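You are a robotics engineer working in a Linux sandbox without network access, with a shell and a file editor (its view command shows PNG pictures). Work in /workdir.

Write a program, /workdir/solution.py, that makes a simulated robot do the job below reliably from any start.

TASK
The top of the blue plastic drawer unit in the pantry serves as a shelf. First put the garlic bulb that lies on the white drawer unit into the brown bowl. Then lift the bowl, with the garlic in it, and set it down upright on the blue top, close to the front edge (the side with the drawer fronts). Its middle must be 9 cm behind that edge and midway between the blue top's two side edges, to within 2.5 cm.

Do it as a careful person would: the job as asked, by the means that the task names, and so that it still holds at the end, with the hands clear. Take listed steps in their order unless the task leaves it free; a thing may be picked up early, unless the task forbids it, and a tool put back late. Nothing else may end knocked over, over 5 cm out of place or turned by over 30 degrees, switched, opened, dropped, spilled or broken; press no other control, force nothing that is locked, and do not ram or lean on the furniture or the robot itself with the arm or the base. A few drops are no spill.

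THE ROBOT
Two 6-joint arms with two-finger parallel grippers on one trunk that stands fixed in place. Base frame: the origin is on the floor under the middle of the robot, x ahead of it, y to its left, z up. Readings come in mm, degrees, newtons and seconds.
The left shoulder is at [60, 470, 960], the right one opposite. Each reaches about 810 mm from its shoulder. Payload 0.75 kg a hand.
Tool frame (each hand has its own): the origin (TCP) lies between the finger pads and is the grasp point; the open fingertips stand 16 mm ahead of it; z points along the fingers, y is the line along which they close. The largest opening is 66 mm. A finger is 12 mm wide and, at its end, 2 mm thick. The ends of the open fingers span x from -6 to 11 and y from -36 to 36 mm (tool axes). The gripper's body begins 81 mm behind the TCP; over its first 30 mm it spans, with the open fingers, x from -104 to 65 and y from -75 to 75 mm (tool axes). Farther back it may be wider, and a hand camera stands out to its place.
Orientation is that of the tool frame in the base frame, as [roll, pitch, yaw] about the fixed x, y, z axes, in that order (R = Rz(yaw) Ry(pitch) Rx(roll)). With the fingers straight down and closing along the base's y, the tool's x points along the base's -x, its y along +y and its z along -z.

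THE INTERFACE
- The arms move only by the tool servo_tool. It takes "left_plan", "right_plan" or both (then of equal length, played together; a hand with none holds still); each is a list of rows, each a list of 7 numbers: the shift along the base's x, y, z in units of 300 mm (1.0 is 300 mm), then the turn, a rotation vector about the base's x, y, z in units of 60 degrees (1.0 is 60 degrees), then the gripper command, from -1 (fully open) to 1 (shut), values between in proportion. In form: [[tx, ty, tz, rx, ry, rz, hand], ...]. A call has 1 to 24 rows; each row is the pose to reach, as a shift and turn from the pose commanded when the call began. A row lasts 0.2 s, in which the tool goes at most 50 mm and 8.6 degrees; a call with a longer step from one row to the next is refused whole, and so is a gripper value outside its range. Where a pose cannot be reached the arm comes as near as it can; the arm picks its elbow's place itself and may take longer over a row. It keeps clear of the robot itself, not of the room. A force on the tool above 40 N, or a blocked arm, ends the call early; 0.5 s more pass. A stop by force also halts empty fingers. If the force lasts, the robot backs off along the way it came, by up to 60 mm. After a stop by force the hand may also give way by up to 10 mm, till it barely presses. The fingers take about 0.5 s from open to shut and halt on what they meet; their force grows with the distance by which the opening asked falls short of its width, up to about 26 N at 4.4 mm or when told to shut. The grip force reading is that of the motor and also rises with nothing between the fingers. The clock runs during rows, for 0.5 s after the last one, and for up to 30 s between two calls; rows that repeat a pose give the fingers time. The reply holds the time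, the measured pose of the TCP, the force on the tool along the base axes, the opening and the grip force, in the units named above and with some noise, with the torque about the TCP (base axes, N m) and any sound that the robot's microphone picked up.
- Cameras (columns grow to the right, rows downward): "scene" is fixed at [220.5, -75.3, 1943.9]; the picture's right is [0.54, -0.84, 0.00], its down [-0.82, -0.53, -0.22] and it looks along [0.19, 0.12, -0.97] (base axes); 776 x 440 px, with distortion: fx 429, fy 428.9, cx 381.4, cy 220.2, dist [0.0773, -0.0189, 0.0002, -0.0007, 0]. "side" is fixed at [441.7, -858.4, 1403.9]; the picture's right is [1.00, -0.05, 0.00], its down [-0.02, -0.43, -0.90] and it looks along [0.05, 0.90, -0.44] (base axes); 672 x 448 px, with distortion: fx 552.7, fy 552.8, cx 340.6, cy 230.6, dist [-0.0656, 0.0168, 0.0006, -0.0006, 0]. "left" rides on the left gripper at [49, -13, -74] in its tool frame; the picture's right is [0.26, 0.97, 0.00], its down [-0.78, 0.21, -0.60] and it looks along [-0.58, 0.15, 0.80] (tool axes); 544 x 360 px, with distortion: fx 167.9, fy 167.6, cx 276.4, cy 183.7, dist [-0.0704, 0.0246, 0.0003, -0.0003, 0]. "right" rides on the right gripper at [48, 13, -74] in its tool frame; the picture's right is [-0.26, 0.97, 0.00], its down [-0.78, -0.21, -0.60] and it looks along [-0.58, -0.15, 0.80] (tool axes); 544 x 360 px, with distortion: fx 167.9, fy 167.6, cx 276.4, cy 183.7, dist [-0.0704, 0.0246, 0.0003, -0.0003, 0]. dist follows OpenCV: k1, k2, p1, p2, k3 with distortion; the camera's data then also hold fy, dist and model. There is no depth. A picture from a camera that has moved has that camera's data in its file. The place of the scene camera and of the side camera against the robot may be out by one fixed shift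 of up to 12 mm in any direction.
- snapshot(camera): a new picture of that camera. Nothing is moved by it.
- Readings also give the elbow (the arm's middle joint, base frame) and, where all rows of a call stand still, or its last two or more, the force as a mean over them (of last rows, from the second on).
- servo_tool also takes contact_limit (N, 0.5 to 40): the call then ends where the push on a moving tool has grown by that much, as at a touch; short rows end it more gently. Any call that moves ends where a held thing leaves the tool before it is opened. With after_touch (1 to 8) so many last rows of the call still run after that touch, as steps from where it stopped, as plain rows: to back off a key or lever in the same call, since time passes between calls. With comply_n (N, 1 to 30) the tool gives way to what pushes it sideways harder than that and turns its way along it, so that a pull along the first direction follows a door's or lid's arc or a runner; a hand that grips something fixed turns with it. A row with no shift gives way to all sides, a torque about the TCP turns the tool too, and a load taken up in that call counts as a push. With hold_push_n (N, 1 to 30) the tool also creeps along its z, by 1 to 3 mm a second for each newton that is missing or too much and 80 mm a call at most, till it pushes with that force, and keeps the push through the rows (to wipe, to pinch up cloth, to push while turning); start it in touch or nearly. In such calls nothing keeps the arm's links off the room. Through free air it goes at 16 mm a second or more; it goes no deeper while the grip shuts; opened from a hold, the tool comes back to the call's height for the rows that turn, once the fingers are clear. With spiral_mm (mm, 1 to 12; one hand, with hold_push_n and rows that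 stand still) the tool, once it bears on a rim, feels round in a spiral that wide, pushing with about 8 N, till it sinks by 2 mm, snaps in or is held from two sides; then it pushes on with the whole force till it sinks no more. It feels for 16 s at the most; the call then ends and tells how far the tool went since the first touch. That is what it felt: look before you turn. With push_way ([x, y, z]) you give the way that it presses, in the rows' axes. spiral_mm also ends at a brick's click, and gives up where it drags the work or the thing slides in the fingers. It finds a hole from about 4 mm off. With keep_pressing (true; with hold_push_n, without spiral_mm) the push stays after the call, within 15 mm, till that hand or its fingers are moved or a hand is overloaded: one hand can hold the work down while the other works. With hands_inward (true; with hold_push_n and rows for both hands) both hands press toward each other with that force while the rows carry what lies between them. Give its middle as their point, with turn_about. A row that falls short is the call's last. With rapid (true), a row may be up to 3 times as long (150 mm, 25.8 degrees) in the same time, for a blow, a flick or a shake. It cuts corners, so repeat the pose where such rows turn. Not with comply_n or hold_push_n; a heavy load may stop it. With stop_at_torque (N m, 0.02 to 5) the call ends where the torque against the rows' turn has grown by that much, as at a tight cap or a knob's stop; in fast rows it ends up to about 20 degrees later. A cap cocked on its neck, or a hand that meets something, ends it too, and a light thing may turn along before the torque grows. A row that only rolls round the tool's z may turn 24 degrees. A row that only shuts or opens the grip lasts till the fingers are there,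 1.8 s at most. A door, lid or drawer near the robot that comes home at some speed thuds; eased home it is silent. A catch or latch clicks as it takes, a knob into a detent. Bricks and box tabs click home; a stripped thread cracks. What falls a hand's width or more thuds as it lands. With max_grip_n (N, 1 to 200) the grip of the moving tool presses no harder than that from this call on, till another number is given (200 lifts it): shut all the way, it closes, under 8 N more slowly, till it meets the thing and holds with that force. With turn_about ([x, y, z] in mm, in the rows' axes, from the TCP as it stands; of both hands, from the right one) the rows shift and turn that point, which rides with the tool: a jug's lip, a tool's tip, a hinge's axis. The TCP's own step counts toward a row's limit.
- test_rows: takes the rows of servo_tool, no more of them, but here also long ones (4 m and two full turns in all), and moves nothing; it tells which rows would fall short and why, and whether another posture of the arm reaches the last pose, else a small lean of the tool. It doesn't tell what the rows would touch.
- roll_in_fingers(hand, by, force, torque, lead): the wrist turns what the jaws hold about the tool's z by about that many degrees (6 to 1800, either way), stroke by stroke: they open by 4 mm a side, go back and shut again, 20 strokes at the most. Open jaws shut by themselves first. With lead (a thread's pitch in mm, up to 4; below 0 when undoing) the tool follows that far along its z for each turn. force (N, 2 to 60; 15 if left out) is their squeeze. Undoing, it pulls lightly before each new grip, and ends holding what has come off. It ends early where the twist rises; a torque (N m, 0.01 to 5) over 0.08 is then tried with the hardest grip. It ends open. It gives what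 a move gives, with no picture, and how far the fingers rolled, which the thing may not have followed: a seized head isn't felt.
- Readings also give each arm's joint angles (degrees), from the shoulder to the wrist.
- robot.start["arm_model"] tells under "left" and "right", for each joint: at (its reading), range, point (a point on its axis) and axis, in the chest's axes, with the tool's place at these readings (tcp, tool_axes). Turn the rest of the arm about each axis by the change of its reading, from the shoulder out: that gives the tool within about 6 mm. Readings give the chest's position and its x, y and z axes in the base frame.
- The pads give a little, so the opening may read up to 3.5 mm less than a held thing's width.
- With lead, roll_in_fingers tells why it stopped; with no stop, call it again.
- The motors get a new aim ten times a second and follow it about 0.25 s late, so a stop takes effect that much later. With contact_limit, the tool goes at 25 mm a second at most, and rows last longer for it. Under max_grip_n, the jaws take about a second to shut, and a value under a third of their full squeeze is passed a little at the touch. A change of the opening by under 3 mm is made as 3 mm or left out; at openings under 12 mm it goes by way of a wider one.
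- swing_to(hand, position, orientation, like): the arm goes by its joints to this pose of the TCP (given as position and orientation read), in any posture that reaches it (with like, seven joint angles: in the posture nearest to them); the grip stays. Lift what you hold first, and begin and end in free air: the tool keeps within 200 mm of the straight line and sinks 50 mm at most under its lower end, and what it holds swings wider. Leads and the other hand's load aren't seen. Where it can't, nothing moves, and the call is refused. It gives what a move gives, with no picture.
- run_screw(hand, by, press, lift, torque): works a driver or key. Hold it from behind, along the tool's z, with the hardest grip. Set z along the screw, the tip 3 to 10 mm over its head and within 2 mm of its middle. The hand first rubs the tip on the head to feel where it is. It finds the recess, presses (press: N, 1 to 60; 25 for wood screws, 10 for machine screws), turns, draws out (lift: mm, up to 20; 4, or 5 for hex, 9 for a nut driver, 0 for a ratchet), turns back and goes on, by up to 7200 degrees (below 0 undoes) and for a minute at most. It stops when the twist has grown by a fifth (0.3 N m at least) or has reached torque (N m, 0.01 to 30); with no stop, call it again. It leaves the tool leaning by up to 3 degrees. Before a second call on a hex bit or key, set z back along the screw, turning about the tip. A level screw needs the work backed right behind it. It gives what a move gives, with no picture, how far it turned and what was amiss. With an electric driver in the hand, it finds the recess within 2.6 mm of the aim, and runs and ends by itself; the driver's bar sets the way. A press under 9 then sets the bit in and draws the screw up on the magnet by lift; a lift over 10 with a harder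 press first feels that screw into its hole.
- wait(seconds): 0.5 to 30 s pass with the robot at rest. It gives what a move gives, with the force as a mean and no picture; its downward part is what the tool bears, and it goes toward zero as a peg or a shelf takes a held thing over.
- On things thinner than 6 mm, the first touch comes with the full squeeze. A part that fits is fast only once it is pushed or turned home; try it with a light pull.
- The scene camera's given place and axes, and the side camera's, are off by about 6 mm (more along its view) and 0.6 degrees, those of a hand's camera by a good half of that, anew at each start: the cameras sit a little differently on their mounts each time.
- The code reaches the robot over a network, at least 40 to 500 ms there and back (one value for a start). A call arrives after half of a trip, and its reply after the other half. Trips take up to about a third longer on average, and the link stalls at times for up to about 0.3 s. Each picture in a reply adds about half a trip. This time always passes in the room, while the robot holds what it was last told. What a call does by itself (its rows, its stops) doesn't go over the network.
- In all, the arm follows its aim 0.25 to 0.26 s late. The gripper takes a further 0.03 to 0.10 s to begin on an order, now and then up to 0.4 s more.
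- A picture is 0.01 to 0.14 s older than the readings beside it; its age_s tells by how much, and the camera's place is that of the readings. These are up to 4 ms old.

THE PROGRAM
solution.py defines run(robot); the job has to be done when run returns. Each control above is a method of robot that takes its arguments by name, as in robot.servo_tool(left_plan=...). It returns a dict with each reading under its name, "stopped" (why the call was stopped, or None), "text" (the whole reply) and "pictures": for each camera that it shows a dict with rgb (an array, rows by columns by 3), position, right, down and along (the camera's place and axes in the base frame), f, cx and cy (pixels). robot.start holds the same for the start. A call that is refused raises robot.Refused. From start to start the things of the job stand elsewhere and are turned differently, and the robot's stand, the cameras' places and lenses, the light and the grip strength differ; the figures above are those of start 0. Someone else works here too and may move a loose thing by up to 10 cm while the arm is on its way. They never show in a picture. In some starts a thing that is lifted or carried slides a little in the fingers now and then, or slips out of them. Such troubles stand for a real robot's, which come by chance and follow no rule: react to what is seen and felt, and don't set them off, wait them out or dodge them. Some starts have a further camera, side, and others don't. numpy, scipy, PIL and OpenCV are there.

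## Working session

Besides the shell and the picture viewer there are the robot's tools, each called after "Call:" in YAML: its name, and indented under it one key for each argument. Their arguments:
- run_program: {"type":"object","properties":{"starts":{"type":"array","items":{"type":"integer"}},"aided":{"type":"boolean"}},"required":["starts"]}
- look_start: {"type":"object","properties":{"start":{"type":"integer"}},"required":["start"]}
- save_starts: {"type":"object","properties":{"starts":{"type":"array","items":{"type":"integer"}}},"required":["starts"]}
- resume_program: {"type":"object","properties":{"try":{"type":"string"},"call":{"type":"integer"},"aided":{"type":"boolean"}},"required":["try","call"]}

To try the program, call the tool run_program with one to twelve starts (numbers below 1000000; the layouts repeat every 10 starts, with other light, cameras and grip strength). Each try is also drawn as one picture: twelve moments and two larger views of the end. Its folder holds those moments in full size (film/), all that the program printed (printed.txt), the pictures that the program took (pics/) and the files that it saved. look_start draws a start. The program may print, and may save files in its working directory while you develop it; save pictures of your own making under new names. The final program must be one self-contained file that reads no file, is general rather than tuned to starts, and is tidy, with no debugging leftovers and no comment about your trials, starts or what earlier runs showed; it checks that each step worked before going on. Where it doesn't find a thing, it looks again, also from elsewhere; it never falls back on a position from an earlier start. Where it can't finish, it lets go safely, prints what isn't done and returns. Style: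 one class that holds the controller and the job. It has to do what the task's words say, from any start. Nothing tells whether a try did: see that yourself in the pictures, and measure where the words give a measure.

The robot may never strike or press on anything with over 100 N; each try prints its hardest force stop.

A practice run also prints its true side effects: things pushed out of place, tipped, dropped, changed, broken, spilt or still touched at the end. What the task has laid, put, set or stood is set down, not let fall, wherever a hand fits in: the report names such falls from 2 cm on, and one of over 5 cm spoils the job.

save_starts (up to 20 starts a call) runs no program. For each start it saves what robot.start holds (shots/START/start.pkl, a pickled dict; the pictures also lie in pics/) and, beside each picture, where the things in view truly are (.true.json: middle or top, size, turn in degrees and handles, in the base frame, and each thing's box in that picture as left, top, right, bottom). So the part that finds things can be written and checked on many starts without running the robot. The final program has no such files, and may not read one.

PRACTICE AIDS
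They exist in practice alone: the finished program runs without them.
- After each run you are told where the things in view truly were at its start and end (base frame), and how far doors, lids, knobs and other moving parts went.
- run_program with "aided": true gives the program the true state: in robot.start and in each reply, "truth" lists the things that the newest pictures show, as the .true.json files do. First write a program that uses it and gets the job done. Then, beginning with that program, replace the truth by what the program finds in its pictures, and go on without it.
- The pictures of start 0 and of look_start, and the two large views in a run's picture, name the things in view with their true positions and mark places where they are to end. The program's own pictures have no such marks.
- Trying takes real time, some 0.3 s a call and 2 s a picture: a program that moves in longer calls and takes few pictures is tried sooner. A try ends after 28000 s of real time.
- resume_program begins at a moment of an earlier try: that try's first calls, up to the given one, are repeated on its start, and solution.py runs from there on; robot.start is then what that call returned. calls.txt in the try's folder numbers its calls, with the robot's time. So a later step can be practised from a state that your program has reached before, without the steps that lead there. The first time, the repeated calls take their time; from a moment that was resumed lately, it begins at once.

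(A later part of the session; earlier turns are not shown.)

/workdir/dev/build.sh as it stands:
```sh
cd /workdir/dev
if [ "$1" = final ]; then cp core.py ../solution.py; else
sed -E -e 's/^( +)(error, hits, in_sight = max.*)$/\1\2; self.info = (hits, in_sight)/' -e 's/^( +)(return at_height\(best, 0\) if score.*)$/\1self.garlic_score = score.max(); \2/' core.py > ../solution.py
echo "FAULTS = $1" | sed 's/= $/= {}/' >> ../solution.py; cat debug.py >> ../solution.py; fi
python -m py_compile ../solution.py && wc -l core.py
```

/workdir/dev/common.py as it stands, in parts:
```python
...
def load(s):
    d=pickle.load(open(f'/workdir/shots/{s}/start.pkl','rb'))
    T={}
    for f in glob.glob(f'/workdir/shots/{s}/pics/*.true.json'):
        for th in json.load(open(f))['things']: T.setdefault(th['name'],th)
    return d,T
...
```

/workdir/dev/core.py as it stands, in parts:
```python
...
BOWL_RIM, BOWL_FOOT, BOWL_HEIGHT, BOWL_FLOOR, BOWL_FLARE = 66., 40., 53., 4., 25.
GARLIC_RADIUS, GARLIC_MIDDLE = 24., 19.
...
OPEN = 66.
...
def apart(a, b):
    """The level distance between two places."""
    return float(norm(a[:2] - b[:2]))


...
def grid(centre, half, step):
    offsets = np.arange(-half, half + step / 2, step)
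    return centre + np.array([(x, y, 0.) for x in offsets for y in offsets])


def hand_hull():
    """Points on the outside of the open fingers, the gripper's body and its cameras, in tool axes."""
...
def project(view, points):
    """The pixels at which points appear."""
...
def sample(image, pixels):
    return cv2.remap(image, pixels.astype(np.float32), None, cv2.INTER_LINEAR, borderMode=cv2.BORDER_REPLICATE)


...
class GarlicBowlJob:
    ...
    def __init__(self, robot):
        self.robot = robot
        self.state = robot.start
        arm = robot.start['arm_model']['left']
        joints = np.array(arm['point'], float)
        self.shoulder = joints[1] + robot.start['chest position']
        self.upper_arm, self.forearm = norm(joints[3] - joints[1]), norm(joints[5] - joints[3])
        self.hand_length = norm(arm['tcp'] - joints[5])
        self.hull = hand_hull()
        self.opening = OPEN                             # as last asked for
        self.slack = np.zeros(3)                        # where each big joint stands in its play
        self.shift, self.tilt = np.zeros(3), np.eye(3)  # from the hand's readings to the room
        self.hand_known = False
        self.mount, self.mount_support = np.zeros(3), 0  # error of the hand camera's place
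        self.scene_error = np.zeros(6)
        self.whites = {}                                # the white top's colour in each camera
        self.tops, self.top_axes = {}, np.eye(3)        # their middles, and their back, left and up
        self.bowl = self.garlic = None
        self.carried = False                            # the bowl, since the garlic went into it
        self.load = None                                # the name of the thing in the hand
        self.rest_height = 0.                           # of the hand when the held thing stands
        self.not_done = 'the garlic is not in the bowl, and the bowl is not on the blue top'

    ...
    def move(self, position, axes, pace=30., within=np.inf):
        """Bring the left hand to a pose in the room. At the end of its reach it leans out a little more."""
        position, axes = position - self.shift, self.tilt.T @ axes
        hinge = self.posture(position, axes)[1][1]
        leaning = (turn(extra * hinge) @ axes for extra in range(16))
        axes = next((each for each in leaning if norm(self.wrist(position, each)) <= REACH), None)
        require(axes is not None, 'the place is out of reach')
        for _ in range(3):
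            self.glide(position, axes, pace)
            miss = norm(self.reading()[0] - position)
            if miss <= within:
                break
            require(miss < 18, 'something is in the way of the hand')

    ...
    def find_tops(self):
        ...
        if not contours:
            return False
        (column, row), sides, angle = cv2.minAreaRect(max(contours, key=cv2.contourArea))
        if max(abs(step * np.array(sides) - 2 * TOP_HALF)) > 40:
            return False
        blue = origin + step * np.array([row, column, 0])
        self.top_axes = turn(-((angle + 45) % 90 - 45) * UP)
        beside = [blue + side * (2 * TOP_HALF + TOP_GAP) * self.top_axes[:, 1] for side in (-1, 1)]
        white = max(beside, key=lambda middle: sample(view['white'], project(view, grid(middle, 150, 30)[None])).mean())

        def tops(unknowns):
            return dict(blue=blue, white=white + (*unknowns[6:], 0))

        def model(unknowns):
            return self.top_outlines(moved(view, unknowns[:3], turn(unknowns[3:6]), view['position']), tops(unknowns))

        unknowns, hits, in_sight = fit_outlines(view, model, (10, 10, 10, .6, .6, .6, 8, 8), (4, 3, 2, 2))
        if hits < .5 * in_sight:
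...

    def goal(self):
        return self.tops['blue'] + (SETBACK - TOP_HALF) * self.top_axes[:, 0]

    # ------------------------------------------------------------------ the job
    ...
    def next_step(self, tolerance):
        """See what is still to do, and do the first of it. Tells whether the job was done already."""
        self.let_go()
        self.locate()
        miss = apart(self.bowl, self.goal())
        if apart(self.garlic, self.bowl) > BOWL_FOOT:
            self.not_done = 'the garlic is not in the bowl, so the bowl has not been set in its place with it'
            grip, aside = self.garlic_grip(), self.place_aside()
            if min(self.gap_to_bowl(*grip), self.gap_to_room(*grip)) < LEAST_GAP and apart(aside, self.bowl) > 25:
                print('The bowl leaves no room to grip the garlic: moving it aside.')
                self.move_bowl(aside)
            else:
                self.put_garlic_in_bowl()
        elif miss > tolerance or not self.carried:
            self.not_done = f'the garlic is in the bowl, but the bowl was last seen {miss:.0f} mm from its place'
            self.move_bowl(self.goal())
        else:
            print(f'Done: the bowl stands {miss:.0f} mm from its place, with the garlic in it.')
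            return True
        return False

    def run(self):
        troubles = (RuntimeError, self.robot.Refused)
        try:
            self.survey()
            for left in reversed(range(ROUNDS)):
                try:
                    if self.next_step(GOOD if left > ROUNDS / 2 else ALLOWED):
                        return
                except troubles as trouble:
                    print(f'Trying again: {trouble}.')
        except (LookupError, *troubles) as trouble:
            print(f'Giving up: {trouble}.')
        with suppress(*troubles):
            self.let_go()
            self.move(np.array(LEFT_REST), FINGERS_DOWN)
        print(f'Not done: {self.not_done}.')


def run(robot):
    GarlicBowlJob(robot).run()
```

```bash
cd /workdir; cat > dev/chk.py <<'E'
import glob,pickle,numpy as np,sys
np.set_printoptions(precision=0,suppress=True)
for d in sorted(glob.glob(sys.argv[1])):
    L=pickle.load(open(d+'/log.pkl','rb'))['log']
    ev=[];prev=None;tl=0;th=0;F=0
    for e in L:
        T=e['T']
        if e['cam'] or 'dessert bowl' not in T: continue
        B=T['dessert bowl']; c=np.array(B['centre']); tag=e['tag'].split(':')[0]; s=e['state']
        held = s['left_width']<8
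        F=max(F,np.linalg.norm(s['left_force']))
        if held: th=max(th,B['tilt'])
        else: tl=max(tl,B['tilt'])
        if prev is not None and not held and np.linalg.norm(c-prev)>5: ev.append(f"{e['tag']}@{s['clock']:.0f}{c-prev}")
        prev=c
    print(d[-3:],'tilt free',tl,'held',th,'F %.0f'%F,' '.join(ev))
E
python dev/chk.py 'runs/014_*'; for s in 145 149; do echo == $s; awk '!/ glide /' runs/014_start$s/trace.txt | grep -E 'locate.*find|lower  |set_jaws +\(0|RAISED|survey|move_bowl.*(find|move  )' | cut -c1-160; done
```

```text
109 tilt free 0 held 2 F 29 let_go:334@49[0. 7. 0.]
111 tilt free 0 held 4 F 27 
131 tilt free 0 held 5 F 28 pick_garlic:633@13[58.  3.  0.] let_go:334@105[0. 6. 0.]
140 tilt free 0 held 6 F 25 
143 tilt free 0 held 2 F 29 let_go:334@130[-1. -6.  0.]
144 tilt free 0 held 4 F 34 pick_bowl:670@18[68.  9.  0.]
145 tilt free 0 held 14 F 25 let_go:334@85[ 4.  1. -7.]
146 tilt free 0 held 3 F 29 
149 tilt free 0 held 2 F 29 
== 145
   2.8 survey:516               move        n1 to[ 260.  400. 1130.] err[ 0.4 -2.8  2.2] 0.9deg w66.0 g[591. 320. 898.]/0 d[441. 311. 907.]/0
   2.8 survey:517               find_tops   True {'blue': array([496.5, -78.2, 880. ]), 'white': array([491.1, 342.4, 880. ])} [ 7.5 -5.1 -3.7  0.2  0.4  0.1]
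   4.3 survey:521               move        n1 to[ 260.  400. 1130.] err[ 1.6  0.6 -2.6] 1.3deg w66.0 g[591. 320. 898.]/0 d[441. 311. 907.]/0
   4.3 survey:522               hand_view   sh[-3.4 -8.7  1.5] t[-1.   1.9  0.5] (125, 125) m[-1.   0.5  2.1]/61
   5.9 locate:533               find_bowl   776 [438.4 303.4 880. ]
   5.9 locate:538               find_garlic 776 [589.8 311.6 880. ] 0.71
  17.4 pick_garlic:639          set_jaws    (0.0, 15.0) w42.6 f15.2 g[592. 319. 899.]/1 d[441. 311. 907.]/0
  36.5 let_go:331               lower       n6 h-1.5 g[441. 310. 904.]/9 d[443. 310. 907.]/0
  46.5 locate:533               find_bowl   776 [440.1 302.6 880. ]
  46.5 locate:538               find_garlic 776 [438.3 304.8 880. ] 0.97
  60.9 pick_bowl:673            set_jaws    (0.0, 200.0) w1.9 f26.2 g[434. 337. 905.]/39 d[442. 318. 908.]/3
  62.7 move_bowl:679            move        n1 to[385.5 326.3 942. ] err[1.  0.1 2.1] 0.6deg w1.9 g[436. 337. 929.]/40 d[444. 318. 932.]/3
  72.2 move_bowl:681            move        n4 to[361.7 -30.  942. ] err[ 1.3 -0.4 -3.1] 0.2deg w1.9 g[397. -81. 907.]/38 d[413. -66. 913.]/10
  72.2 move_bowl:684            find_bowl   776 [408.8 -76.8 880. ]
  74.0 move_bowl:687            move        n1 to[345.7 -33.  942. ] err[ 0.1 -0.3 -2.2] 0.6deg w1.9 g[379. -83. 907.]/38 d[396. -68. 913.]/10
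  74.0 move_bowl:684            find_bowl   776 [391.8 -78.6 880. ]
  82.2 let_go:331               lower       n6 h11.0 g[380. -86. 909.]/46 d[396. -70. 914.]/11
  97.9 locate:533               find_bowl   776 [401.6 -77.7 880. ]
  97.9 locate:538               find_garlic 776 [398.5 -99.8 880. ] 0.93
 113.7 pick_bowl:673            set_jaws    (0.0, 200.0) w3.1 f25.9 g[396. -92. 903.]/2 d[398. -69. 907.]/1
 116.9 move_bowl:679            move        n2 to[368.2 -28.3 943.1] err[ 2.1  0.5 -0.5] 0.4deg w3.1 g[398. -92. 922.]/1 d[401. -70. 927.]/2
 118.2 move_bowl:681            move        n1 to[361.7 -30.  943.1] err[-0.3  1.3  0.2] 0.6deg w3.1 g[388. -93. 923.]/1 d[391. -71. 928.]/1
 118.2 move_bowl:684            find_bowl   776 [392.6 -81.6 880. ]
 127.8 let_go:331               lower       n7 h-0.1 g[388. -94. 903.]/3 d[391. -72. 907.]/1
 143.2 locate:533               find_bowl   776 [392.3 -81.3 880. ]
 143.2 locate:538               find_garlic 776 [ 391.3 -105.   880. ] 0.92
== 149
   5.3 survey:516               move        n1 to[ 260.  400. 1130.] err[-0.2 -2.9  4.4] 0.6deg w65.9 g[573. 178. 898.]/0 d[436. 165. 907.]/0
   5.3 survey:517               find_tops   True {'blue': array([ 546., -122.,  880.]), 'white': array([546.2, 298.4, 880. ])} [ 0.6  1.1 15.1  0.1  0.1  0.2]
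   7.1 survey:521               move        n1 to[ 260.  400. 1130.] err[ 1.1  1.3 -1.4] 0.7deg w65.9 g[573. 178. 898.]/0 d[436. 165. 907.]/0
   7.1 survey:522               hand_view   sh[ 5.6  3.9 -1.3] t[2.5 1.7 2.4] (78, 79) m[-8.6  1.6  3. ]/54
   9.0 locate:533               find_bowl   776 [437.2 164.1 880. ]
   9.0 locate:538               find_garlic 776 [578.1 175.  880. ] 0.76
  24.9 pick_garlic:639          set_jaws    (0.0, 15.0) w44.3 f12.7 g[575. 178. 899.]/0 d[436. 165. 907.]/0
  69.6 let_go:331               lower       n6 h-2.1 g[445. 170. 904.]/34 d[436. 165. 907.]/0
  79.8 locate:533               find_bowl   776 [436.1 165.  880. ]
  79.8 locate:538               find_garlic 776 [428.8 174.4 880. ] 0.92
  96.3 pick_bowl:673            set_jaws    (0.0, 200.0) w1.8 f31.8 g[428. 174. 903.]/1 d[431. 168. 907.]/1
  98.3 move_bowl:679            move        n1 to[390.7 201.2 942.6] err[ 2.  -0.5 -2.2] 0.3deg w1.8 g[430. 173. 922.]/1 d[433. 167. 926.]/1
 107.2 move_bowl:681            move        n4 to[409.8 -73.5 942.6] err[ 1.1 -0.1 -4.3] 0.4deg w1.8 g[ 441. -109.  921.]/2 d[ 442. -116.  923.]/2
 107.2 move_bowl:684            find_bowl   776 [ 443.3 -118.2  880. ]
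 109.2 move_bowl:687            move        n1 to[408.6 -77.5 942.6] err[-1.5 -0.7  1.2] 0.3deg w1.8 g[ 437. -114.  924.]/2 d[ 438. -121.  928.]/2
 109.2 move_bowl:684            find_bowl   776 [ 439.1 -122.7  880. ]
 116.9 let_go:331               lower       n5 h1.0 g[ 436. -115.  903.]/1 d[ 438. -122.  907.]/1
 132.3 locate:533               find_bowl   776 [ 438.5 -122.2  880. ]
 132.3 locate:538               find_garlic 776 [ 433.1 -115.7  880. ] 0.96
```

```bash
cd /workdir; awk '!/ glide /' runs/014_start149/trace.txt | sed -n '9,48p' | cut -c1-165;  grep -E 'locate.*find' runs/014_start111/trace.txt runs/014_start109/trace.txt | cut -c1-130
```

```text
  14.8 pick_garlic:633          move        n1 to[ 578.1  229.6 1001.1] err[  0.2   0.7 -15.6] 1.9deg w65.9 g[573. 178. 898.]/0 d[436. 165. 907.]/0
  14.8 pick_garlic:634          hand_view   sh[-2.6 -0.6 -1.5] t[1.9 2.8 0.4] (114, 137) m[-8.9  2.3  3.8]/63
  14.8 pick_garlic:635          find_bowl   544 None
  14.8 pick_garlic:635          find_bowl   776 [437.1 164.1 880. ]
  14.8 pick_garlic:637          find_garlic 544 [572.4 177.  880. ] 0.73
  17.8 pick_garlic:633          move        n1 to[572.4 209.1 939.3] err[-3.8  0.4 -4.1] 1.2deg w65.9 g[573. 178. 898.]/0 d[436. 165. 907.]/0
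  17.8 pick_garlic:634          hand_view   sh[-3.9  0.  -2.1] t[1.5 2.9 0.3] (71, 87) m[-8.9  2.3  3.8]/63
  17.8 pick_garlic:635          find_bowl   544 None
  17.8 pick_garlic:635          find_bowl   776 [437.1 164.  880. ]
  17.8 pick_garlic:637          find_garlic 544 [572.4 179.  880. ] 0.72
  22.3 pick_garlic:638          move        n2 to[572.4 179.  901. ] err[ 0.  -0.9 -0.7] 0.2deg w65.9 g[573. 178. 898.]/0 d[436. 165. 907.]/0
  24.9 pick_garlic:639          set_jaws    (0.0, 15.0) w44.3 f12.7 g[575. 178. 899.]/0 d[436. 165. 907.]/0
  28.6 put_garlic_in_bowl:648   move        n2 to[573.2 188.2 981.3] err[-1.9  1.3 -1.4] 0.8deg w44.3 g[574. 190. 977.]/1 d[436. 165. 907.]/0
  37.3 put_garlic_in_bowl:652   move        n4 to[437.1 164.  981.3] err[-1.  -0.7  0.7] 0.9deg w44.3 g[444. 169. 983.]/27 d[436. 165. 907.]/0
  37.3 put_garlic_in_bowl:653   hand_view   sh[-3.9  0.  -2.1] t[1.5 2.9 0.3] (9, 43) m[-8.9  2.3  3.8]/63
  37.3 put_garlic_in_bowl:653   find_bowl   544 None
  37.3 put_garlic_in_bowl:653   find_bowl   776 None
  46.9 put_garlic_in_bowl:654   move        n4 to[573.2 188.2 981.3] err[ 0.8  0.7 -3.5] 0.7deg w44.3 g[577. 189. 975.]/0 d[436. 165. 907.]/0
  46.9 put_garlic_in_bowl:655   hand_view   sh[-2.8 -0.2 -2.2] t[1.8 2.7 0.3] (47, 48) m[-8.9  2.3  3.8]/63
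  46.9 put_garlic_in_bowl:655   find_bowl   544 None
  46.9 put_garlic_in_bowl:655   find_bowl   776 [437. 164. 880.]
  56.6 put_garlic_in_bowl:656   move        n4 to[437.1 164.  981.3] err[ 1.2 -1.2  1.1] 0.7deg w44.3 g[445. 169. 983.]/28 d[436. 165. 907.]/0
  58.8 put_garlic_in_bowl:660   move        n1 to[437.  164.  934.3] err[-1.8  3.9  0.4] 0.9deg w44.3 g[442. 174. 935.]/29 d[436. 165. 907.]/0
  60.5 put_garlic_in_bowl:661   move        n1 to[437.  164.  918.3] err[-0.4  1.2 -0.3] 0.2deg w44.3 g[443. 171. 919.]/28 d[436. 165. 907.]/0
  61.9 lower:308                move        n1 to[436.6 165.3 913.3] err[-0.9  0.5 -0.1] 0.0deg w44.3 g[442. 172. 914.]/28 d[436. 165. 907.]/0
  69.6 let_go:331               lower       n6 h-2.1 g[445. 170. 904.]/34 d[436. 165. 907.]/0
  71.0 let_go:334               set_jaws    (np.float64(55.6),) w55.8 f0.2 g[432. 172. 903.]/0 d[435. 166. 907.]/0
  73.3 let_go:337               move        n1 to[427.9 165.5 945.4] err[ 2.8 -4.3  0.9] 0.2deg w55.8 g[431. 172. 902.]/0 d[435. 166. 907.]/0
  74.9 let_go:338               move        n1 to[425.3 165.5 995. ] err[ 0.  -1.  -0.7] 0.3deg w55.8 g[431. 172. 902.]/0 d[435. 166. 907.]/0
  76.5 let_go:340               set_jaws    (66.0,) w65.9 f0.1 g[431. 172. 902.]/0 d[435. 166. 907.]/0
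  79.8 locate:530               move        n1 to[ 260.  400. 1130.] err[1.2 1.6 8.9] 1.2deg w65.9 g[431. 172. 902.]/0 d[435. 166. 907.]/0
  79.8 locate:533               find_bowl   776 [436.1 165.  880. ]
  79.8 locate:538               find_garlic 776 [428.8 174.4 880. ] 0.92
  81.9 pick_bowl:667            set_jaws    (34.0,) w33.8 f0.0 g[431. 172. 902.]/0 d[435. 166. 907.]/0
  89.8 pick_bowl:670            move        n2 to[363.4 224.  998. ] err[ 1.   0.5 -0.8] 1.6deg w33.8 g[431. 172. 902.]/0 d[435. 166. 907.]/0
  89.8 pick_bowl:671            hand_view   sh[ 4.3  2.5 -3.3] t[1.6 2.1 1.1] (102, 122) m[-8.9  2.3  3.8]/63
  89.8 pick_bowl:671            find_bowl   544 [436.  165.3 880. ]
  92.1 pick_bowl:670            move        n1 to[375.5 214.4 964.5] err[-1.   1.2 -0.4] 0.3deg w33.8 g[431. 172. 902.]/0 d[435. 166. 907.]/0
  92.1 pick_bowl:671            hand_view   sh[ 4.1  2.  -3.6] t[1.6 1.9 1.1] (87, 106) m[-8.9  2.3  3.8]/63
  92.1 pick_bowl:671            find_bowl   544 [435.5 164.9 880. ]
runs/014_start111/trace.txt:   8.4 locate:533               find_bowl   776 [507.2 198.6 880. ]
runs/014_start111/trace.txt:   8.4 locate:538               find_garlic 776 [674.5 258.7 880. ] 0.75
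runs/014_start111/trace.txt:  51.3 locate:533               find_bowl   776 [506.9 198.8 880. ]
runs/014_start111/trace.txt:  51.3 locate:538               find_garlic 776 [491.8 202.  880. ] 0.93
runs/014_start111/trace.txt:  97.8 locate:533               find_bowl   776 [ 441.  -111.5  880. ]
runs/014_start111/trace.txt:  97.8 locate:538               find_garlic 776 [ 415.5 -108.7  880. ] 0.96
runs/014_start109/trace.txt:   9.5 locate:533               find_bowl   776 [435.  162.8 880. ]
runs/014_start109/trace.txt:   9.5 locate:538               find_garlic 776 [575.1 170.2 880. ] 0.77
runs/014_start109/trace.txt:  57.8 locate:533               find_bowl   776 [434.6 167.6 880. ]
runs/014_start109/trace.txt:  57.8 locate:538               find_garlic 776 [430.7 165.3 880. ] 0.95
runs/014_start109/trace.txt: 110.8 locate:533               find_bowl   776 [ 434.7 -122.5  880. ]
runs/014_start109/trace.txt: 110.8 locate:538               find_garlic 776 [ 446.2 -147.   880. ] 0.80
```

```bash
cd /workdir/dev; python - <<'E'
s=open('core.py').read()
def rep(a,b):
    global s
    assert s.count(a)==1,(a,s.count(a))
    s=s.replace(a,b)
rep("apart(self.garlic, self.bowl) > BOWL_FOOT:","apart(self.garlic, self.bowl) > BOWL_FOOT + GARLIC_RADIUS / 2:")
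open('core.py','w').write(s)
E
sh build.sh "{'*': dict(blind=99, blind_hand=99)}"; cat t1.py
```

```text
730 core.py
from common import load, montage, pickle
from core import *
import sys,time
np.set_printoptions(precision=1,suppress=True,linewidth=200)
class Mock:
    def __init__(s,d): s.start=d; s.pics=dict(d['pictures'])
    def snapshot(s,camera): return dict(pictures=s.pics)
def totrue(j,T,p):
    return np.array(T['party drawers top']['top'])+j.top_axes.T@(p-j.tops['blue'])
if __name__=='__main__':
  E=[]
  for s in range(60):
    d,T=load(s); j=GarlicBowlJob(Mock(d)); t=time.time()
    if not j.find_tops(): print(s,'no tops'); continue
    v=j.scene_view(); b=j.find_bowl(v); g=j.find_garlic(v)
    eb=(totrue(j,T,b)-T['dessert bowl']['centre'])[:2] if b is not None else np.full(2,np.nan)
    eg=(totrue(j,T,g)-T['garlic bulb']['centre'])[:2] if g is not None else np.full(2,np.nan)
    w=j.top_axes.T@(j.tops['white']-j.tops['blue'])
    E.append(np.r_[s,eb,eg,j.garlic_score*100,w[0],w[1]-420,turn_vector(j.top_axes)[2],time.time()-t])
    if not (abs(E[-1][1:5])<4).all() or j.garlic_score<.5: print(E[-1])
  E=np.array(E); print(np.nanmean(E,0),np.nanstd(E,0),np.nanmin(E,0),np.nanmax(E,0),sep='\n')
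```

Call:
run_program:
  starts: [150]
  aided: true

```text
start 150: the program ran to its end; ended at 26 s after 18 calls; force stops 0; side effects: none; picture: runs/015_start150/film.png
truly, at the start (base frame, mm): garlic bulb middle [602.0, 263.0, 898.0], turned 59.0 degrees; dessert bowl middle [436.0, 281.0, 907.0], turned 178.0 degrees; party drawers top top [495.0, -120.0, 880.0], turned -90.0 degrees; top party drawers party drawer middle [487.0, -120.0, 729.0], slid to 0.0 (shut 0.0, open 304.0)
truly, at the end (base frame, mm): garlic bulb middle [602.0, 263.0, 898.0], turned 59.0 degrees; dessert bowl middle [436.0, 281.0, 907.0], turned 178.0 degrees; party drawers top top [495.0, -120.0, 880.0], turned -90.0 degrees
truly, parts that move: top party drawers party drawer slides from 0 (shut) to 304 (open) mm: 0 at the start, 0 to 0 on the way, 0 at the end; top drawer tower drawer slides from 0 (shut) to 304 (open) mm: -0 at the start, -0 to -0 on the way, -0 at the end
Giving up: the garlic was not found.
Not done: the garlic is not in the bowl, and the bowl is not on the blue top.
```

Call:
save_starts:
  starts: [60,61,62,63,64,65,66,67,68,69,70,71,72,73,74,75,76,77,78,79]

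```text
shots/60: start.pkl, pics/000_scene.true.json, pics/000_right.true.json, pics/000_left.true.json, pics/000_side.true.json
shots/61: start.pkl, pics/000_scene.true.json, pics/000_right.true.json, pics/000_left.true.json, pics/000_side.true.json
shots/62: start.pkl, pics/000_scene.true.json, pics/000_right.true.json, pics/000_left.true.json, pics/000_side.true.json
shots/63: start.pkl, pics/000_scene.true.json, pics/000_right.true.json, pics/000_left.true.json, pics/000_side.true.json
shots/64: start.pkl, pics/000_scene.true.json, pics/000_right.true.json, pics/000_left.true.json, pics/000_side.true.json
shots/65: start.pkl, pics/000_scene.true.json, pics/000_right.true.json, pics/000_left.true.json, pics/000_side.true.json
shots/66: start.pkl, pics/000_scene.true.json, pics/000_right.true.json, pics/000_left.true.json, pics/000_side.true.json
shots/67: start.pkl, pics/000_scene.true.json, pics/000_right.true.json, pics/000_left.true.json, pics/000_side.true.json
shots/68: start.pkl, pics/000_scene.true.json, pics/000_right.true.json, pics/000_left.true.json, pics/000_side.true.json
shots/69: start.pkl, pics/000_scene.true.json, pics/000_right.true.json, pics/000_left.true.json, pics/000_side.true.json
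shots/70: start.pkl, pics/000_scene.true.json, pics/000_right.true.json, pics/000_left.true.json, pics/000_side.true.json
shots/71: start.pkl, pics/000_scene.true.json, pics/000_right.true.json, pics/000_left.true.json, pics/000_side.true.json
shots/72: start.pkl, pics/000_scene.true.json, pics/000_right.true.json, pics/000_left.true.json, pics/000_side.true.json
shots/73: start.pkl, pics/000_scene.true.json, pics/000_right.true.json, pics/000_left.true.json, pics/000_side.true.json
shots/74: start.pkl, pics/000_scene.true.json, pics/000_right.true.json, pics/000_left.true.json, pics/000_side.true.json
shots/75: start.pkl, pics/000_scene.true.json, pics/000_right.true.json, pics/000_left.true.json, pics/000_side.true.json
shots/76: start.pkl, pics/000_scene.true.json, pics/000_right.true.json, pics/000_left.true.json, pics/000_side.true.json
shots/77: start.pkl, pics/000_scene.true.json, pics/000_right.true.json, pics/000_left.true.json, pics/000_side.true.json
shots/78: start.pkl, pics/000_scene.true.json, pics/000_right.true.json, pics/000_left.true.json, pics/000_side.true.json
shots/79: start.pkl, pics/000_scene.true.json, pics/000_right.true.json, pics/000_left.true.json, pics/000_side.true.json
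```

Call:
save_starts:
  starts: [80,81,82,83,84,85,86,87,88,89,90,91,92,93,94,95,96,97,98,99]

```text
shots/80: start.pkl, pics/000_scene.true.json, pics/000_right.true.json, pics/000_left.true.json, pics/000_side.true.json
shots/81: start.pkl, pics/000_scene.true.json, pics/000_right.true.json, pics/000_left.true.json, pics/000_side.true.json
shots/82: start.pkl, pics/000_scene.true.json, pics/000_right.true.json, pics/000_left.true.json, pics/000_side.true.json
shots/83: start.pkl, pics/000_scene.true.json, pics/000_right.true.json, pics/000_left.true.json, pics/000_side.true.json
shots/84: start.pkl, pics/000_scene.true.json, pics/000_right.true.json, pics/000_left.true.json, pics/000_side.true.json
shots/85: start.pkl, pics/000_scene.true.json, pics/000_right.true.json, pics/000_left.true.json, pics/000_side.true.json
shots/86: start.pkl, pics/000_scene.true.json, pics/000_right.true.json, pics/000_left.true.json, pics/000_side.true.json
shots/87: start.pkl, pics/000_scene.true.json, pics/000_right.true.json, pics/000_left.true.json, pics/000_side.true.json
shots/88: start.pkl, pics/000_scene.true.json, pics/000_right.true.json, pics/000_left.true.json, pics/000_side.true.json
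shots/89: start.pkl, pics/000_scene.true.json, pics/000_right.true.json, pics/000_left.true.json, pics/000_side.true.json
shots/90: start.pkl, pics/000_scene.true.json, pics/000_right.true.json, pics/000_left.true.json, pics/000_side.true.json
shots/91: start.pkl, pics/000_scene.true.json, pics/000_right.true.json, pics/000_left.true.json, pics/000_side.true.json
shots/92: start.pkl, pics/000_scene.true.json, pics/000_right.true.json, pics/000_left.true.json, pics/000_side.true.json
shots/93: start.pkl, pics/000_scene.true.json, pics/000_right.true.json, pics/000_left.true.json, pics/000_side.true.json
shots/94: start.pkl, pics/000_scene.true.json, pics/000_right.true.json, pics/000_left.true.json, pics/000_side.true.json
shots/95: start.pkl, pics/000_scene.true.json, pics/000_right.true.json, pics/000_left.true.json, pics/000_side.true.json
shots/96: start.pkl, pics/000_scene.true.json, pics/000_right.true.json, pics/000_left.true.json, pics/000_side.true.json
shots/97: start.pkl, pics/000_scene.true.json, pics/000_right.true.json, pics/000_left.true.json, pics/000_side.true.json
shots/98: start.pkl, pics/000_scene.true.json, pics/000_right.true.json, pics/000_left.true.json, pics/000_side.true.json
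shots/99: start.pkl, pics/000_scene.true.json, pics/000_right.true.json, pics/000_left.true.json, pics/000_side.true.json
```

```bash
cd /workdir/dev; sed -e 's/^from core import \*/import sys; sys.path.insert(0,"\/workdir"); from solution import */' -e 's/range(60)/range(60,100)/' t1.py > t1b.py; python t1b.py; python - <<'E'
import pickle,numpy as np
P=np.array([[*pickle.load(open(f'/workdir/shots/{s}/start.pkl','rb'))[k+'_position']] for s in range(100) for k in ('left','right')]).reshape(100,6)
print(P.min(0),P.max(0))
E
```

```text
[65.   2.  -0.6  4.8 -3.  64.9  0.2  0.1  0.   0.2]
[66.   0.6  1.5  0.2  4.7 71.1  0.3  1.2  0.   0.2]
[67.   0.9  1.6  5.1  2.  64.8 -0.4  1.1 -0.6  0.2]
[69.   0.8  1.6  4.  -1.  68.2  0.   0.5  0.   0.1]
[70.   0.8  5.9  0.1  3.3 72.6  0.2  4.7  0.   0.1]
[71.  -3.7  0.5 -4.6 -3.  73.9 -5.2  0.6  0.   0.1]
[74.  -0.   1.2  1.6  5.  65.8 -0.7  1.   0.   0.1]
[75.   2.1  0.4  4.1 -2.7 69.6  0.2  0.   0.   0.1]
[76.   0.7  1.7 -2.6  5.  72.2  0.3  0.7  0.   0.1]
[77.   0.4  1.1  4.  -0.  69.7  0.1  0.9  0.   0.1]
[82.   0.2  1.   2.8  6.  60.7  0.1  0.6  0.   0.1]
[84.   0.8  1.2  3.   4.3 70.1 -0.   0.8  0.   0.1]
[87.   0.6  1.3  6.   2.  66.5 -0.   1.   0.   0.1]
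[96.   0.9  0.7  0.   4.3 67.   0.1 -0.3  0.   0.1]
[79.5  0.5  1.1  1.2  1.3 71.8 -0.2  0.8  0.   0.1]
[11.5  1.   1.1  2.3  2.7  5.4  0.9  0.8  0.3  0. ]
[60.  -3.7 -2.6 -4.6 -3.  58.4 -5.2 -1.2 -0.7  0.1]
[99.   2.1  5.9  6.   6.  81.5  0.5  4.7  0.9  0.2]
[ 174.1  176.1 1084.4  278.5 -470.7 1081.8] [ 408.7  713.3 1185.4  300.8  -13.9 1158.4]
```

```bash
cd /workdir/dev; python - <<'E'
s=open('core.py').read()
def rep(a,b):
    global s
    assert s.count(a)==1,(a,s.count(a))
    s=s.replace(a,b)
i=s.index("        self.hull = hand_hull()"); k=s.index("        self.not_done = 'the garlic is not in the bowl, and")
s=s[:i]+'''        self.hull = hand_hull()
        self.opening = OPEN                                 # as last asked for
        self.slack = np.zeros(3)                            # where each big joint stands in its play
        self.shift, self.tilt = np.zeros(3), np.eye(3)      # from the hand's readings to the room
        self.hand_known = False                             # whether these have been measured
        self.mount, self.mount_support = np.zeros(3), 0     # error of the hand camera's place
        self.scene_error = np.zeros(6)                      # shift and turn that true the scene camera
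        self.whites = {}                                    # the white top's colour in each camera
        self.tops, self.top_axes = {}, np.eye(3)            # their middles, and their back, left and up
        self.bowl = self.garlic = None                      # their places on the tops
        self.carried = False                                # the bowl, since the garlic went into it
        self.load = None                                    # the name of the thing in the hand
        self.rest_height = 0.                               # of the hand when the held thing stands
'''+s[k:]
rep('''        white = max(beside, key=lambda middle: sample(view['white'], project(view, grid(middle, 150, 30)[None])).mean())
''','''        white = max(beside, key=lambda spot: sample(view['white'], project(view, grid(spot, 150, 30)[None])).mean())
''')
rep('''    def goal(self):
''','''    def goal(self):
        """Where the bowl is to stand. The drawer fronts face the robot."""
''')
rep('''    def run(self):
''','''    def run(self):
        """Look and act until the job is seen to be done. After any trouble, let go and look again."""
''')
rep('''        """Bring the left hand to a pose in the room. At the end of its reach it leans out a little more."""
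''','''        """Bring the left hand to a pose in the room, going on till it is within so many mm of it.

        At the end of its reach the hand leans out a little more than asked.
        """
''')
open('core.py','w').write(s)
E
sh build.sh final; awk 'length>118{print FILENAME": "FNR": "length}' ../solution.py; python -m pyflakes ../solution.py 2>&1 | head; grep -n -i -E 'truth|debug|open\(|pickle|start [0-9]|trial|TODO' ../solution.py; sed -n '14,44p' ../solution.py; sed -n '/# -* planning/,$p' ../solution.py
```

```text
735 core.py
../solution.py: 240: 119
python3.13: No module named pyflakes

# The things.
TOP_Z, TOP_HALF, TOP_GAP = 880., 195., 30.
BOWL_RIM, BOWL_FOOT, BOWL_HEIGHT, BOWL_FLOOR, BOWL_FLARE = 66., 40., 53., 4., 25.
GARLIC_RADIUS, GARLIC_MIDDLE = 24., 19.

# The job.
SETBACK = 90.                               # of the bowl's middle behind the front edge
GOOD, ALLOWED = 10., 22.                    # miss that needs no second go; miss that still counts
ROUNDS = 14                                 # of looking and acting, at the most
GARLIC_GRIP, GARLIC_FORCE = 21., 15.        # height of the grip over the top; squeeze in N
RIM_GRIP, RIM_OPENING = 41., 34.            # height of the grip over the top; opening of the jaws
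GARLIC_CARRY, BOWL_CARRY = 28., 22.         # room when carried: over the bowl's rim; over the tops
LEAST_GAP = 10.                             # round the hand that takes the garlic
LEAST_WIDTH = dict(garlic=28., bowl=.6)     # of the jaws when they hold it

# The robot.
OPEN = 66.
REACH = 590.                        # from shoulder to wrist
PLAY = np.array([.15, 1., .45])     # half the friction's dead band at base, shoulder and elbow
LEFT_REST, RIGHT_REST = (260., 400., 1130.), (280., -470., 1160.)
FINGER_EDGES = (((14., 14.2, -12.), (8., 3., 16.), 12),     # from, to, number of points;
                ((8., 0., 16.), (-1.5, 0., 16.), 4),        # y counts from the finger's pad
                ((-1.5, 0., 16.), (-19.2, 4.8, -35.), 16))

AHEAD, LEFT, UP = np.eye(3)
FINGERS_DOWN = np.diag([-1., 1., -1.])


def require(condition, trouble):
    if not condition:
    # ------------------------------------------------------------------ planning

    def heading_to(self, place):
        return np.degrees(np.arctan2(*(place - self.shoulder)[1::-1]))

    def strain(self, position, axes):
        """How awkward a pose in the room is for the arm; infinite where it can't take it."""
        position, axes = position - self.shift, self.tilt.T @ axes
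        wrist, fingers = self.wrist(position, axes), axes[:, 2]
        _, hinges, elbow = self.posture(position, axes)
        forearm = (self.shoulder + wrist - elbow) / self.forearm
        bend = np.degrees(np.arccos(np.clip(fingers @ forearm, -1, 1)))
        twist = abs(np.degrees(np.arctan2(fingers @ hinges[2], fingers @ np.cross(forearm, hinges[2]))))
        if norm(wrist) > REACH or not 15 < bend < 118 or twist > 60:
            return np.inf
        return .05 * twist + .2 * max(0., norm(wrist) - REACH + 30)

    def gap_to_bowl(self, position, axes):
        """How near the open hand comes to the bowl on its way in to a pose."""
        points = np.vstack([position + (self.hull - back * UP) @ axes.T for back in (0, 15, 30, 45)])
        radius, height = norm(points[:, :2] - self.bowl[:2], axis=1), points[:, 2] - TOP_Z
        beside = .9 * (radius - BOWL_FOOT - height * np.tan(np.radians(BOWL_FLARE)))
        above = np.hypot(np.maximum(radius - BOWL_RIM, 0), height - BOWL_HEIGHT)
        return np.where(height > BOWL_HEIGHT, above, beside).min()

    def gap_to_room(self, position, axes):
        """How near the open hand is to the tops, the wall behind them and the shelves on their left.

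        The fingertips may come nearer, as the hand's camera guides them.
        """
        back, left, height = ((position + self.hull @ axes.T - self.tops['white']) @ self.top_axes).T
        tips = self.hull[:, 2] > -20
        around = np.minimum(TOP_HALF - back, TOP_HALF + TOP_GAP - left) + 10 * tips
        return min(around.min() - 5, height[~tips].min() + 3)

    def best_attitude(self, position, leans, past_bowl=False):
        """The tool axes with which the hand comes to a point with the most room and the least strain."""
        def merit(lean, heading):
            axes = attitude(heading, lean)
            strain = max(self.strain(position, axes), self.strain(position + 70 * UP - 15 * axes[:, 2], axes))
            gap = min(self.gap_to_room(position, axes), self.gap_to_bowl(position, axes) if past_bowl else np.inf)
            return min(gap, 25) - strain - .15 * lean - .03 * abs(heading)

        lean, heading = max(product(leans, range(-90, 61, 10)), key=lambda choice: merit(*choice))
        require(merit(lean, heading) > -np.inf, 'the place is out of reach')
        return attitude(heading, lean)

    def garlic_grip(self):
        """The pose that grips the garlic."""
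        position = at_height(self.garlic, GARLIC_GRIP)
        return position, self.best_attitude(position, range(0, 61, 5), past_bowl=True)

    def rim_grip(self, bowl, raised=0.):
        """The pose that pinches the wall of a bowl at this place, on the side that faces the shoulder."""
        heading = self.heading_to(bowl)
        radius = BOWL_FOOT - 1.5 + RIM_GRIP * np.tan(np.radians(BOWL_FLARE))
        position = at_height(bowl, RIM_GRIP + raised) - radius * turn(heading * UP) @ AHEAD
        return position, attitude(heading, BOWL_FLARE, -90.)

    def place_aside(self):
        """Where the bowl can be moved on the white top, away from the garlic. Its own place if nowhere."""
        spots = grid(self.tops['white'], TOP_HALF - BOWL_RIM - 10, 7.)
        spots = spots[(spots - self.bowl) @ (self.bowl - self.garlic) >= 0]
        return max([self.bowl, *spots],
                   key=lambda spot: min(apart(spot, self.garlic), 240) - apart(spot, self.bowl) / 3)

    def goal(self):
        """Where the bowl is to stand. The drawer fronts face the robot."""
        return self.tops['blue'] + (SETBACK - TOP_HALF) * self.top_axes[:, 0]

    # ------------------------------------------------------------------ the job

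    def pick_garlic(self):
        """Close in on the garlic, looking on the way, and grip it."""
        garlic, bowl = self.garlic, self.bowl
        _, axes = self.garlic_grip()
        for raised, back, pace in ((35., 85., 30.), (0., 50., 15.)):
            self.move(at_height(self.garlic, GARLIC_GRIP + raised) - back * axes[:, 2], axes, pace)
            view = self.hand_view()
            self.see_bowl(view)
            require(apart(bowl, self.bowl) < 20, 'the bowl has moved')
            require(self.see_garlic(view) and apart(garlic, self.garlic) < 25, 'the garlic has moved')
        self.move(at_height(self.garlic, GARLIC_GRIP), axes, pace=10., within=4.)
        self.grip('garlic', GARLIC_FORCE)

    def put_garlic_in_bowl(self):
        """Carry the garlic over the rim, look at the bowl once more, and lay the garlic on its floor."""
        self.pick_garlic()
        self.carried = False
        position, picked = self.pose()
        over = self.rest_height + BOWL_HEIGHT + GARLIC_CARRY
        lifted = at_height(position - 15 * picked[:, 2], over)
        self.move(lifted, picked, pace=15., within=6.)
        for _ in range(4):
            bowl = self.bowl
            axes = self.best_attitude(at_height(bowl, GARLIC_GRIP), range(10, 36, 5))
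            self.move(at_height(bowl, over), axes, pace=15.)
            if not self.see_bowl(self.hand_view()):
                self.move(lifted, picked, pace=15.)
                require(self.see_bowl(self.hand_view()), 'the bowl is no longer in sight')
                self.move(at_height(bowl, over), axes, pace=15.)
            if apart(bowl, self.bowl) < 12:
                break
        self.rest_height += BOWL_FLOOR
        self.move(at_height(self.bowl, self.rest_height + 30), axes, pace=12.)
        self.move(at_height(self.bowl, self.rest_height + 14), axes, pace=8.)
        self.let_go()

    def pick_bowl(self):
        """Close in on the bowl's rim, looking on the way, and pinch it."""
        bowl = self.bowl
        self.set_jaws(RIM_OPENING)
        for back, pace in ((85., 30.), (48., 15.)):
            position, axes = self.rim_grip(self.bowl)
            self.move(position - back * axes[:, 2], axes, pace)
            require(self.see_bowl(self.hand_view()) and apart(bowl, self.bowl) < 25, 'the bowl has moved')
        self.move(*self.rim_grip(self.bowl), pace=10., within=4.)
        self.grip('bowl')

    def move_bowl(self, goal):
        """Carry the bowl low over the tops to a place, check it there with the scene camera, and set it down."""
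        self.pick_bowl()
        raised = self.rest_height - RIM_GRIP + BOWL_CARRY
        self.move(*self.rim_grip(self.bowl, raised), pace=6., within=5.)
        self.carried = True
        self.move(*self.rim_grip(goal, raised), pace=15.)
        for _ in range(2):
            position, axes = self.pose()
            seen = self.find_bowl(self.scene_view(), raised=position[2] - TOP_Z - self.rest_height)
            if seen is None or not 4 < apart(seen, goal) < 50:
                break
            self.move(at_height(position + goal - seen, RIM_GRIP + raised), axes, pace=6.)
        self.let_go()

    def next_step(self, tolerance):
        """See what is still to do, and do the first of it. Tells whether the job was done already."""
        self.let_go()
        self.locate()
        miss = apart(self.bowl, self.goal())
        if apart(self.garlic, self.bowl) > BOWL_FOOT + GARLIC_RADIUS / 2:
            self.not_done = 'the garlic is not in the bowl, so the bowl has not been set in its place with it'
            grip, aside = self.garlic_grip(), self.place_aside()
            if min(self.gap_to_bowl(*grip), self.gap_to_room(*grip)) < LEAST_GAP and apart(aside, self.bowl) > 25:
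                print('The bowl leaves no room to grip the garlic: moving it aside.')
                self.move_bowl(aside)
            else:
                self.put_garlic_in_bowl()
        elif miss > tolerance or not self.carried:
            self.not_done = f'the garlic is in the bowl, but the bowl was last seen {miss:.0f} mm from its place'
            self.move_bowl(self.goal())
        else:
            print(f'Done: the bowl stands {miss:.0f} mm from its place, with the garlic in it.')
            return True
        return False

    def run(self):
        """Look and act until the job is seen to be done. After any trouble, let go and look again."""
        troubles = (RuntimeError, self.robot.Refused)
        try:
            self.survey()
            for left in reversed(range(ROUNDS)):
                try:
                    if self.next_step(GOOD if left > ROUNDS / 2 else ALLOWED):
                        return
                except troubles as trouble:
                    print(f'Trying again: {trouble}.')
        except (LookupError, *troubles) as trouble:
            print(f'Giving up: {trouble}.')
        with suppress(*troubles):
            self.let_go()
            self.move(np.array(LEFT_REST), FINGERS_DOWN)
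        print(f'Not done: {self.not_done}.')


def run(robot):
    GarlicBowlJob(robot).run()
```

```bash
cd /workdir; python - <<'E'
import glob,re,numpy as np
def val(l):
    m=re.search(r'\[([^\]]*)\]',l); return None if m is None else np.array(m.group(1).split(),float)[:2]
for f in sorted(glob.glob('runs/014_*/trace.txt')):
    out=[]
    for l in open(f):
        if ' find_bowl ' in l and val(l) is not None:
            if 'locate' in l: b=val(l)
            elif 'pick_garlic' in l: out.append(f"{l.split()[3]}:{np.linalg.norm(val(l)-b):.0f}")
    print(f[-13:-10],out)
E
cmp solution.py dev/core.py && echo final build in place
```

```text
109 ['776:3', '776:2']
111 ['776:0', '776:0']
131 ['776:59', '776:0', '776:0']
140 ['776:0', '776:0']
143 ['776:0', '776:0']
144 ['544:0']
145 ['776:0', '776:0']
146 ['776:0', '776:0']
149 ['776:0', '776:0']
final build in place
```

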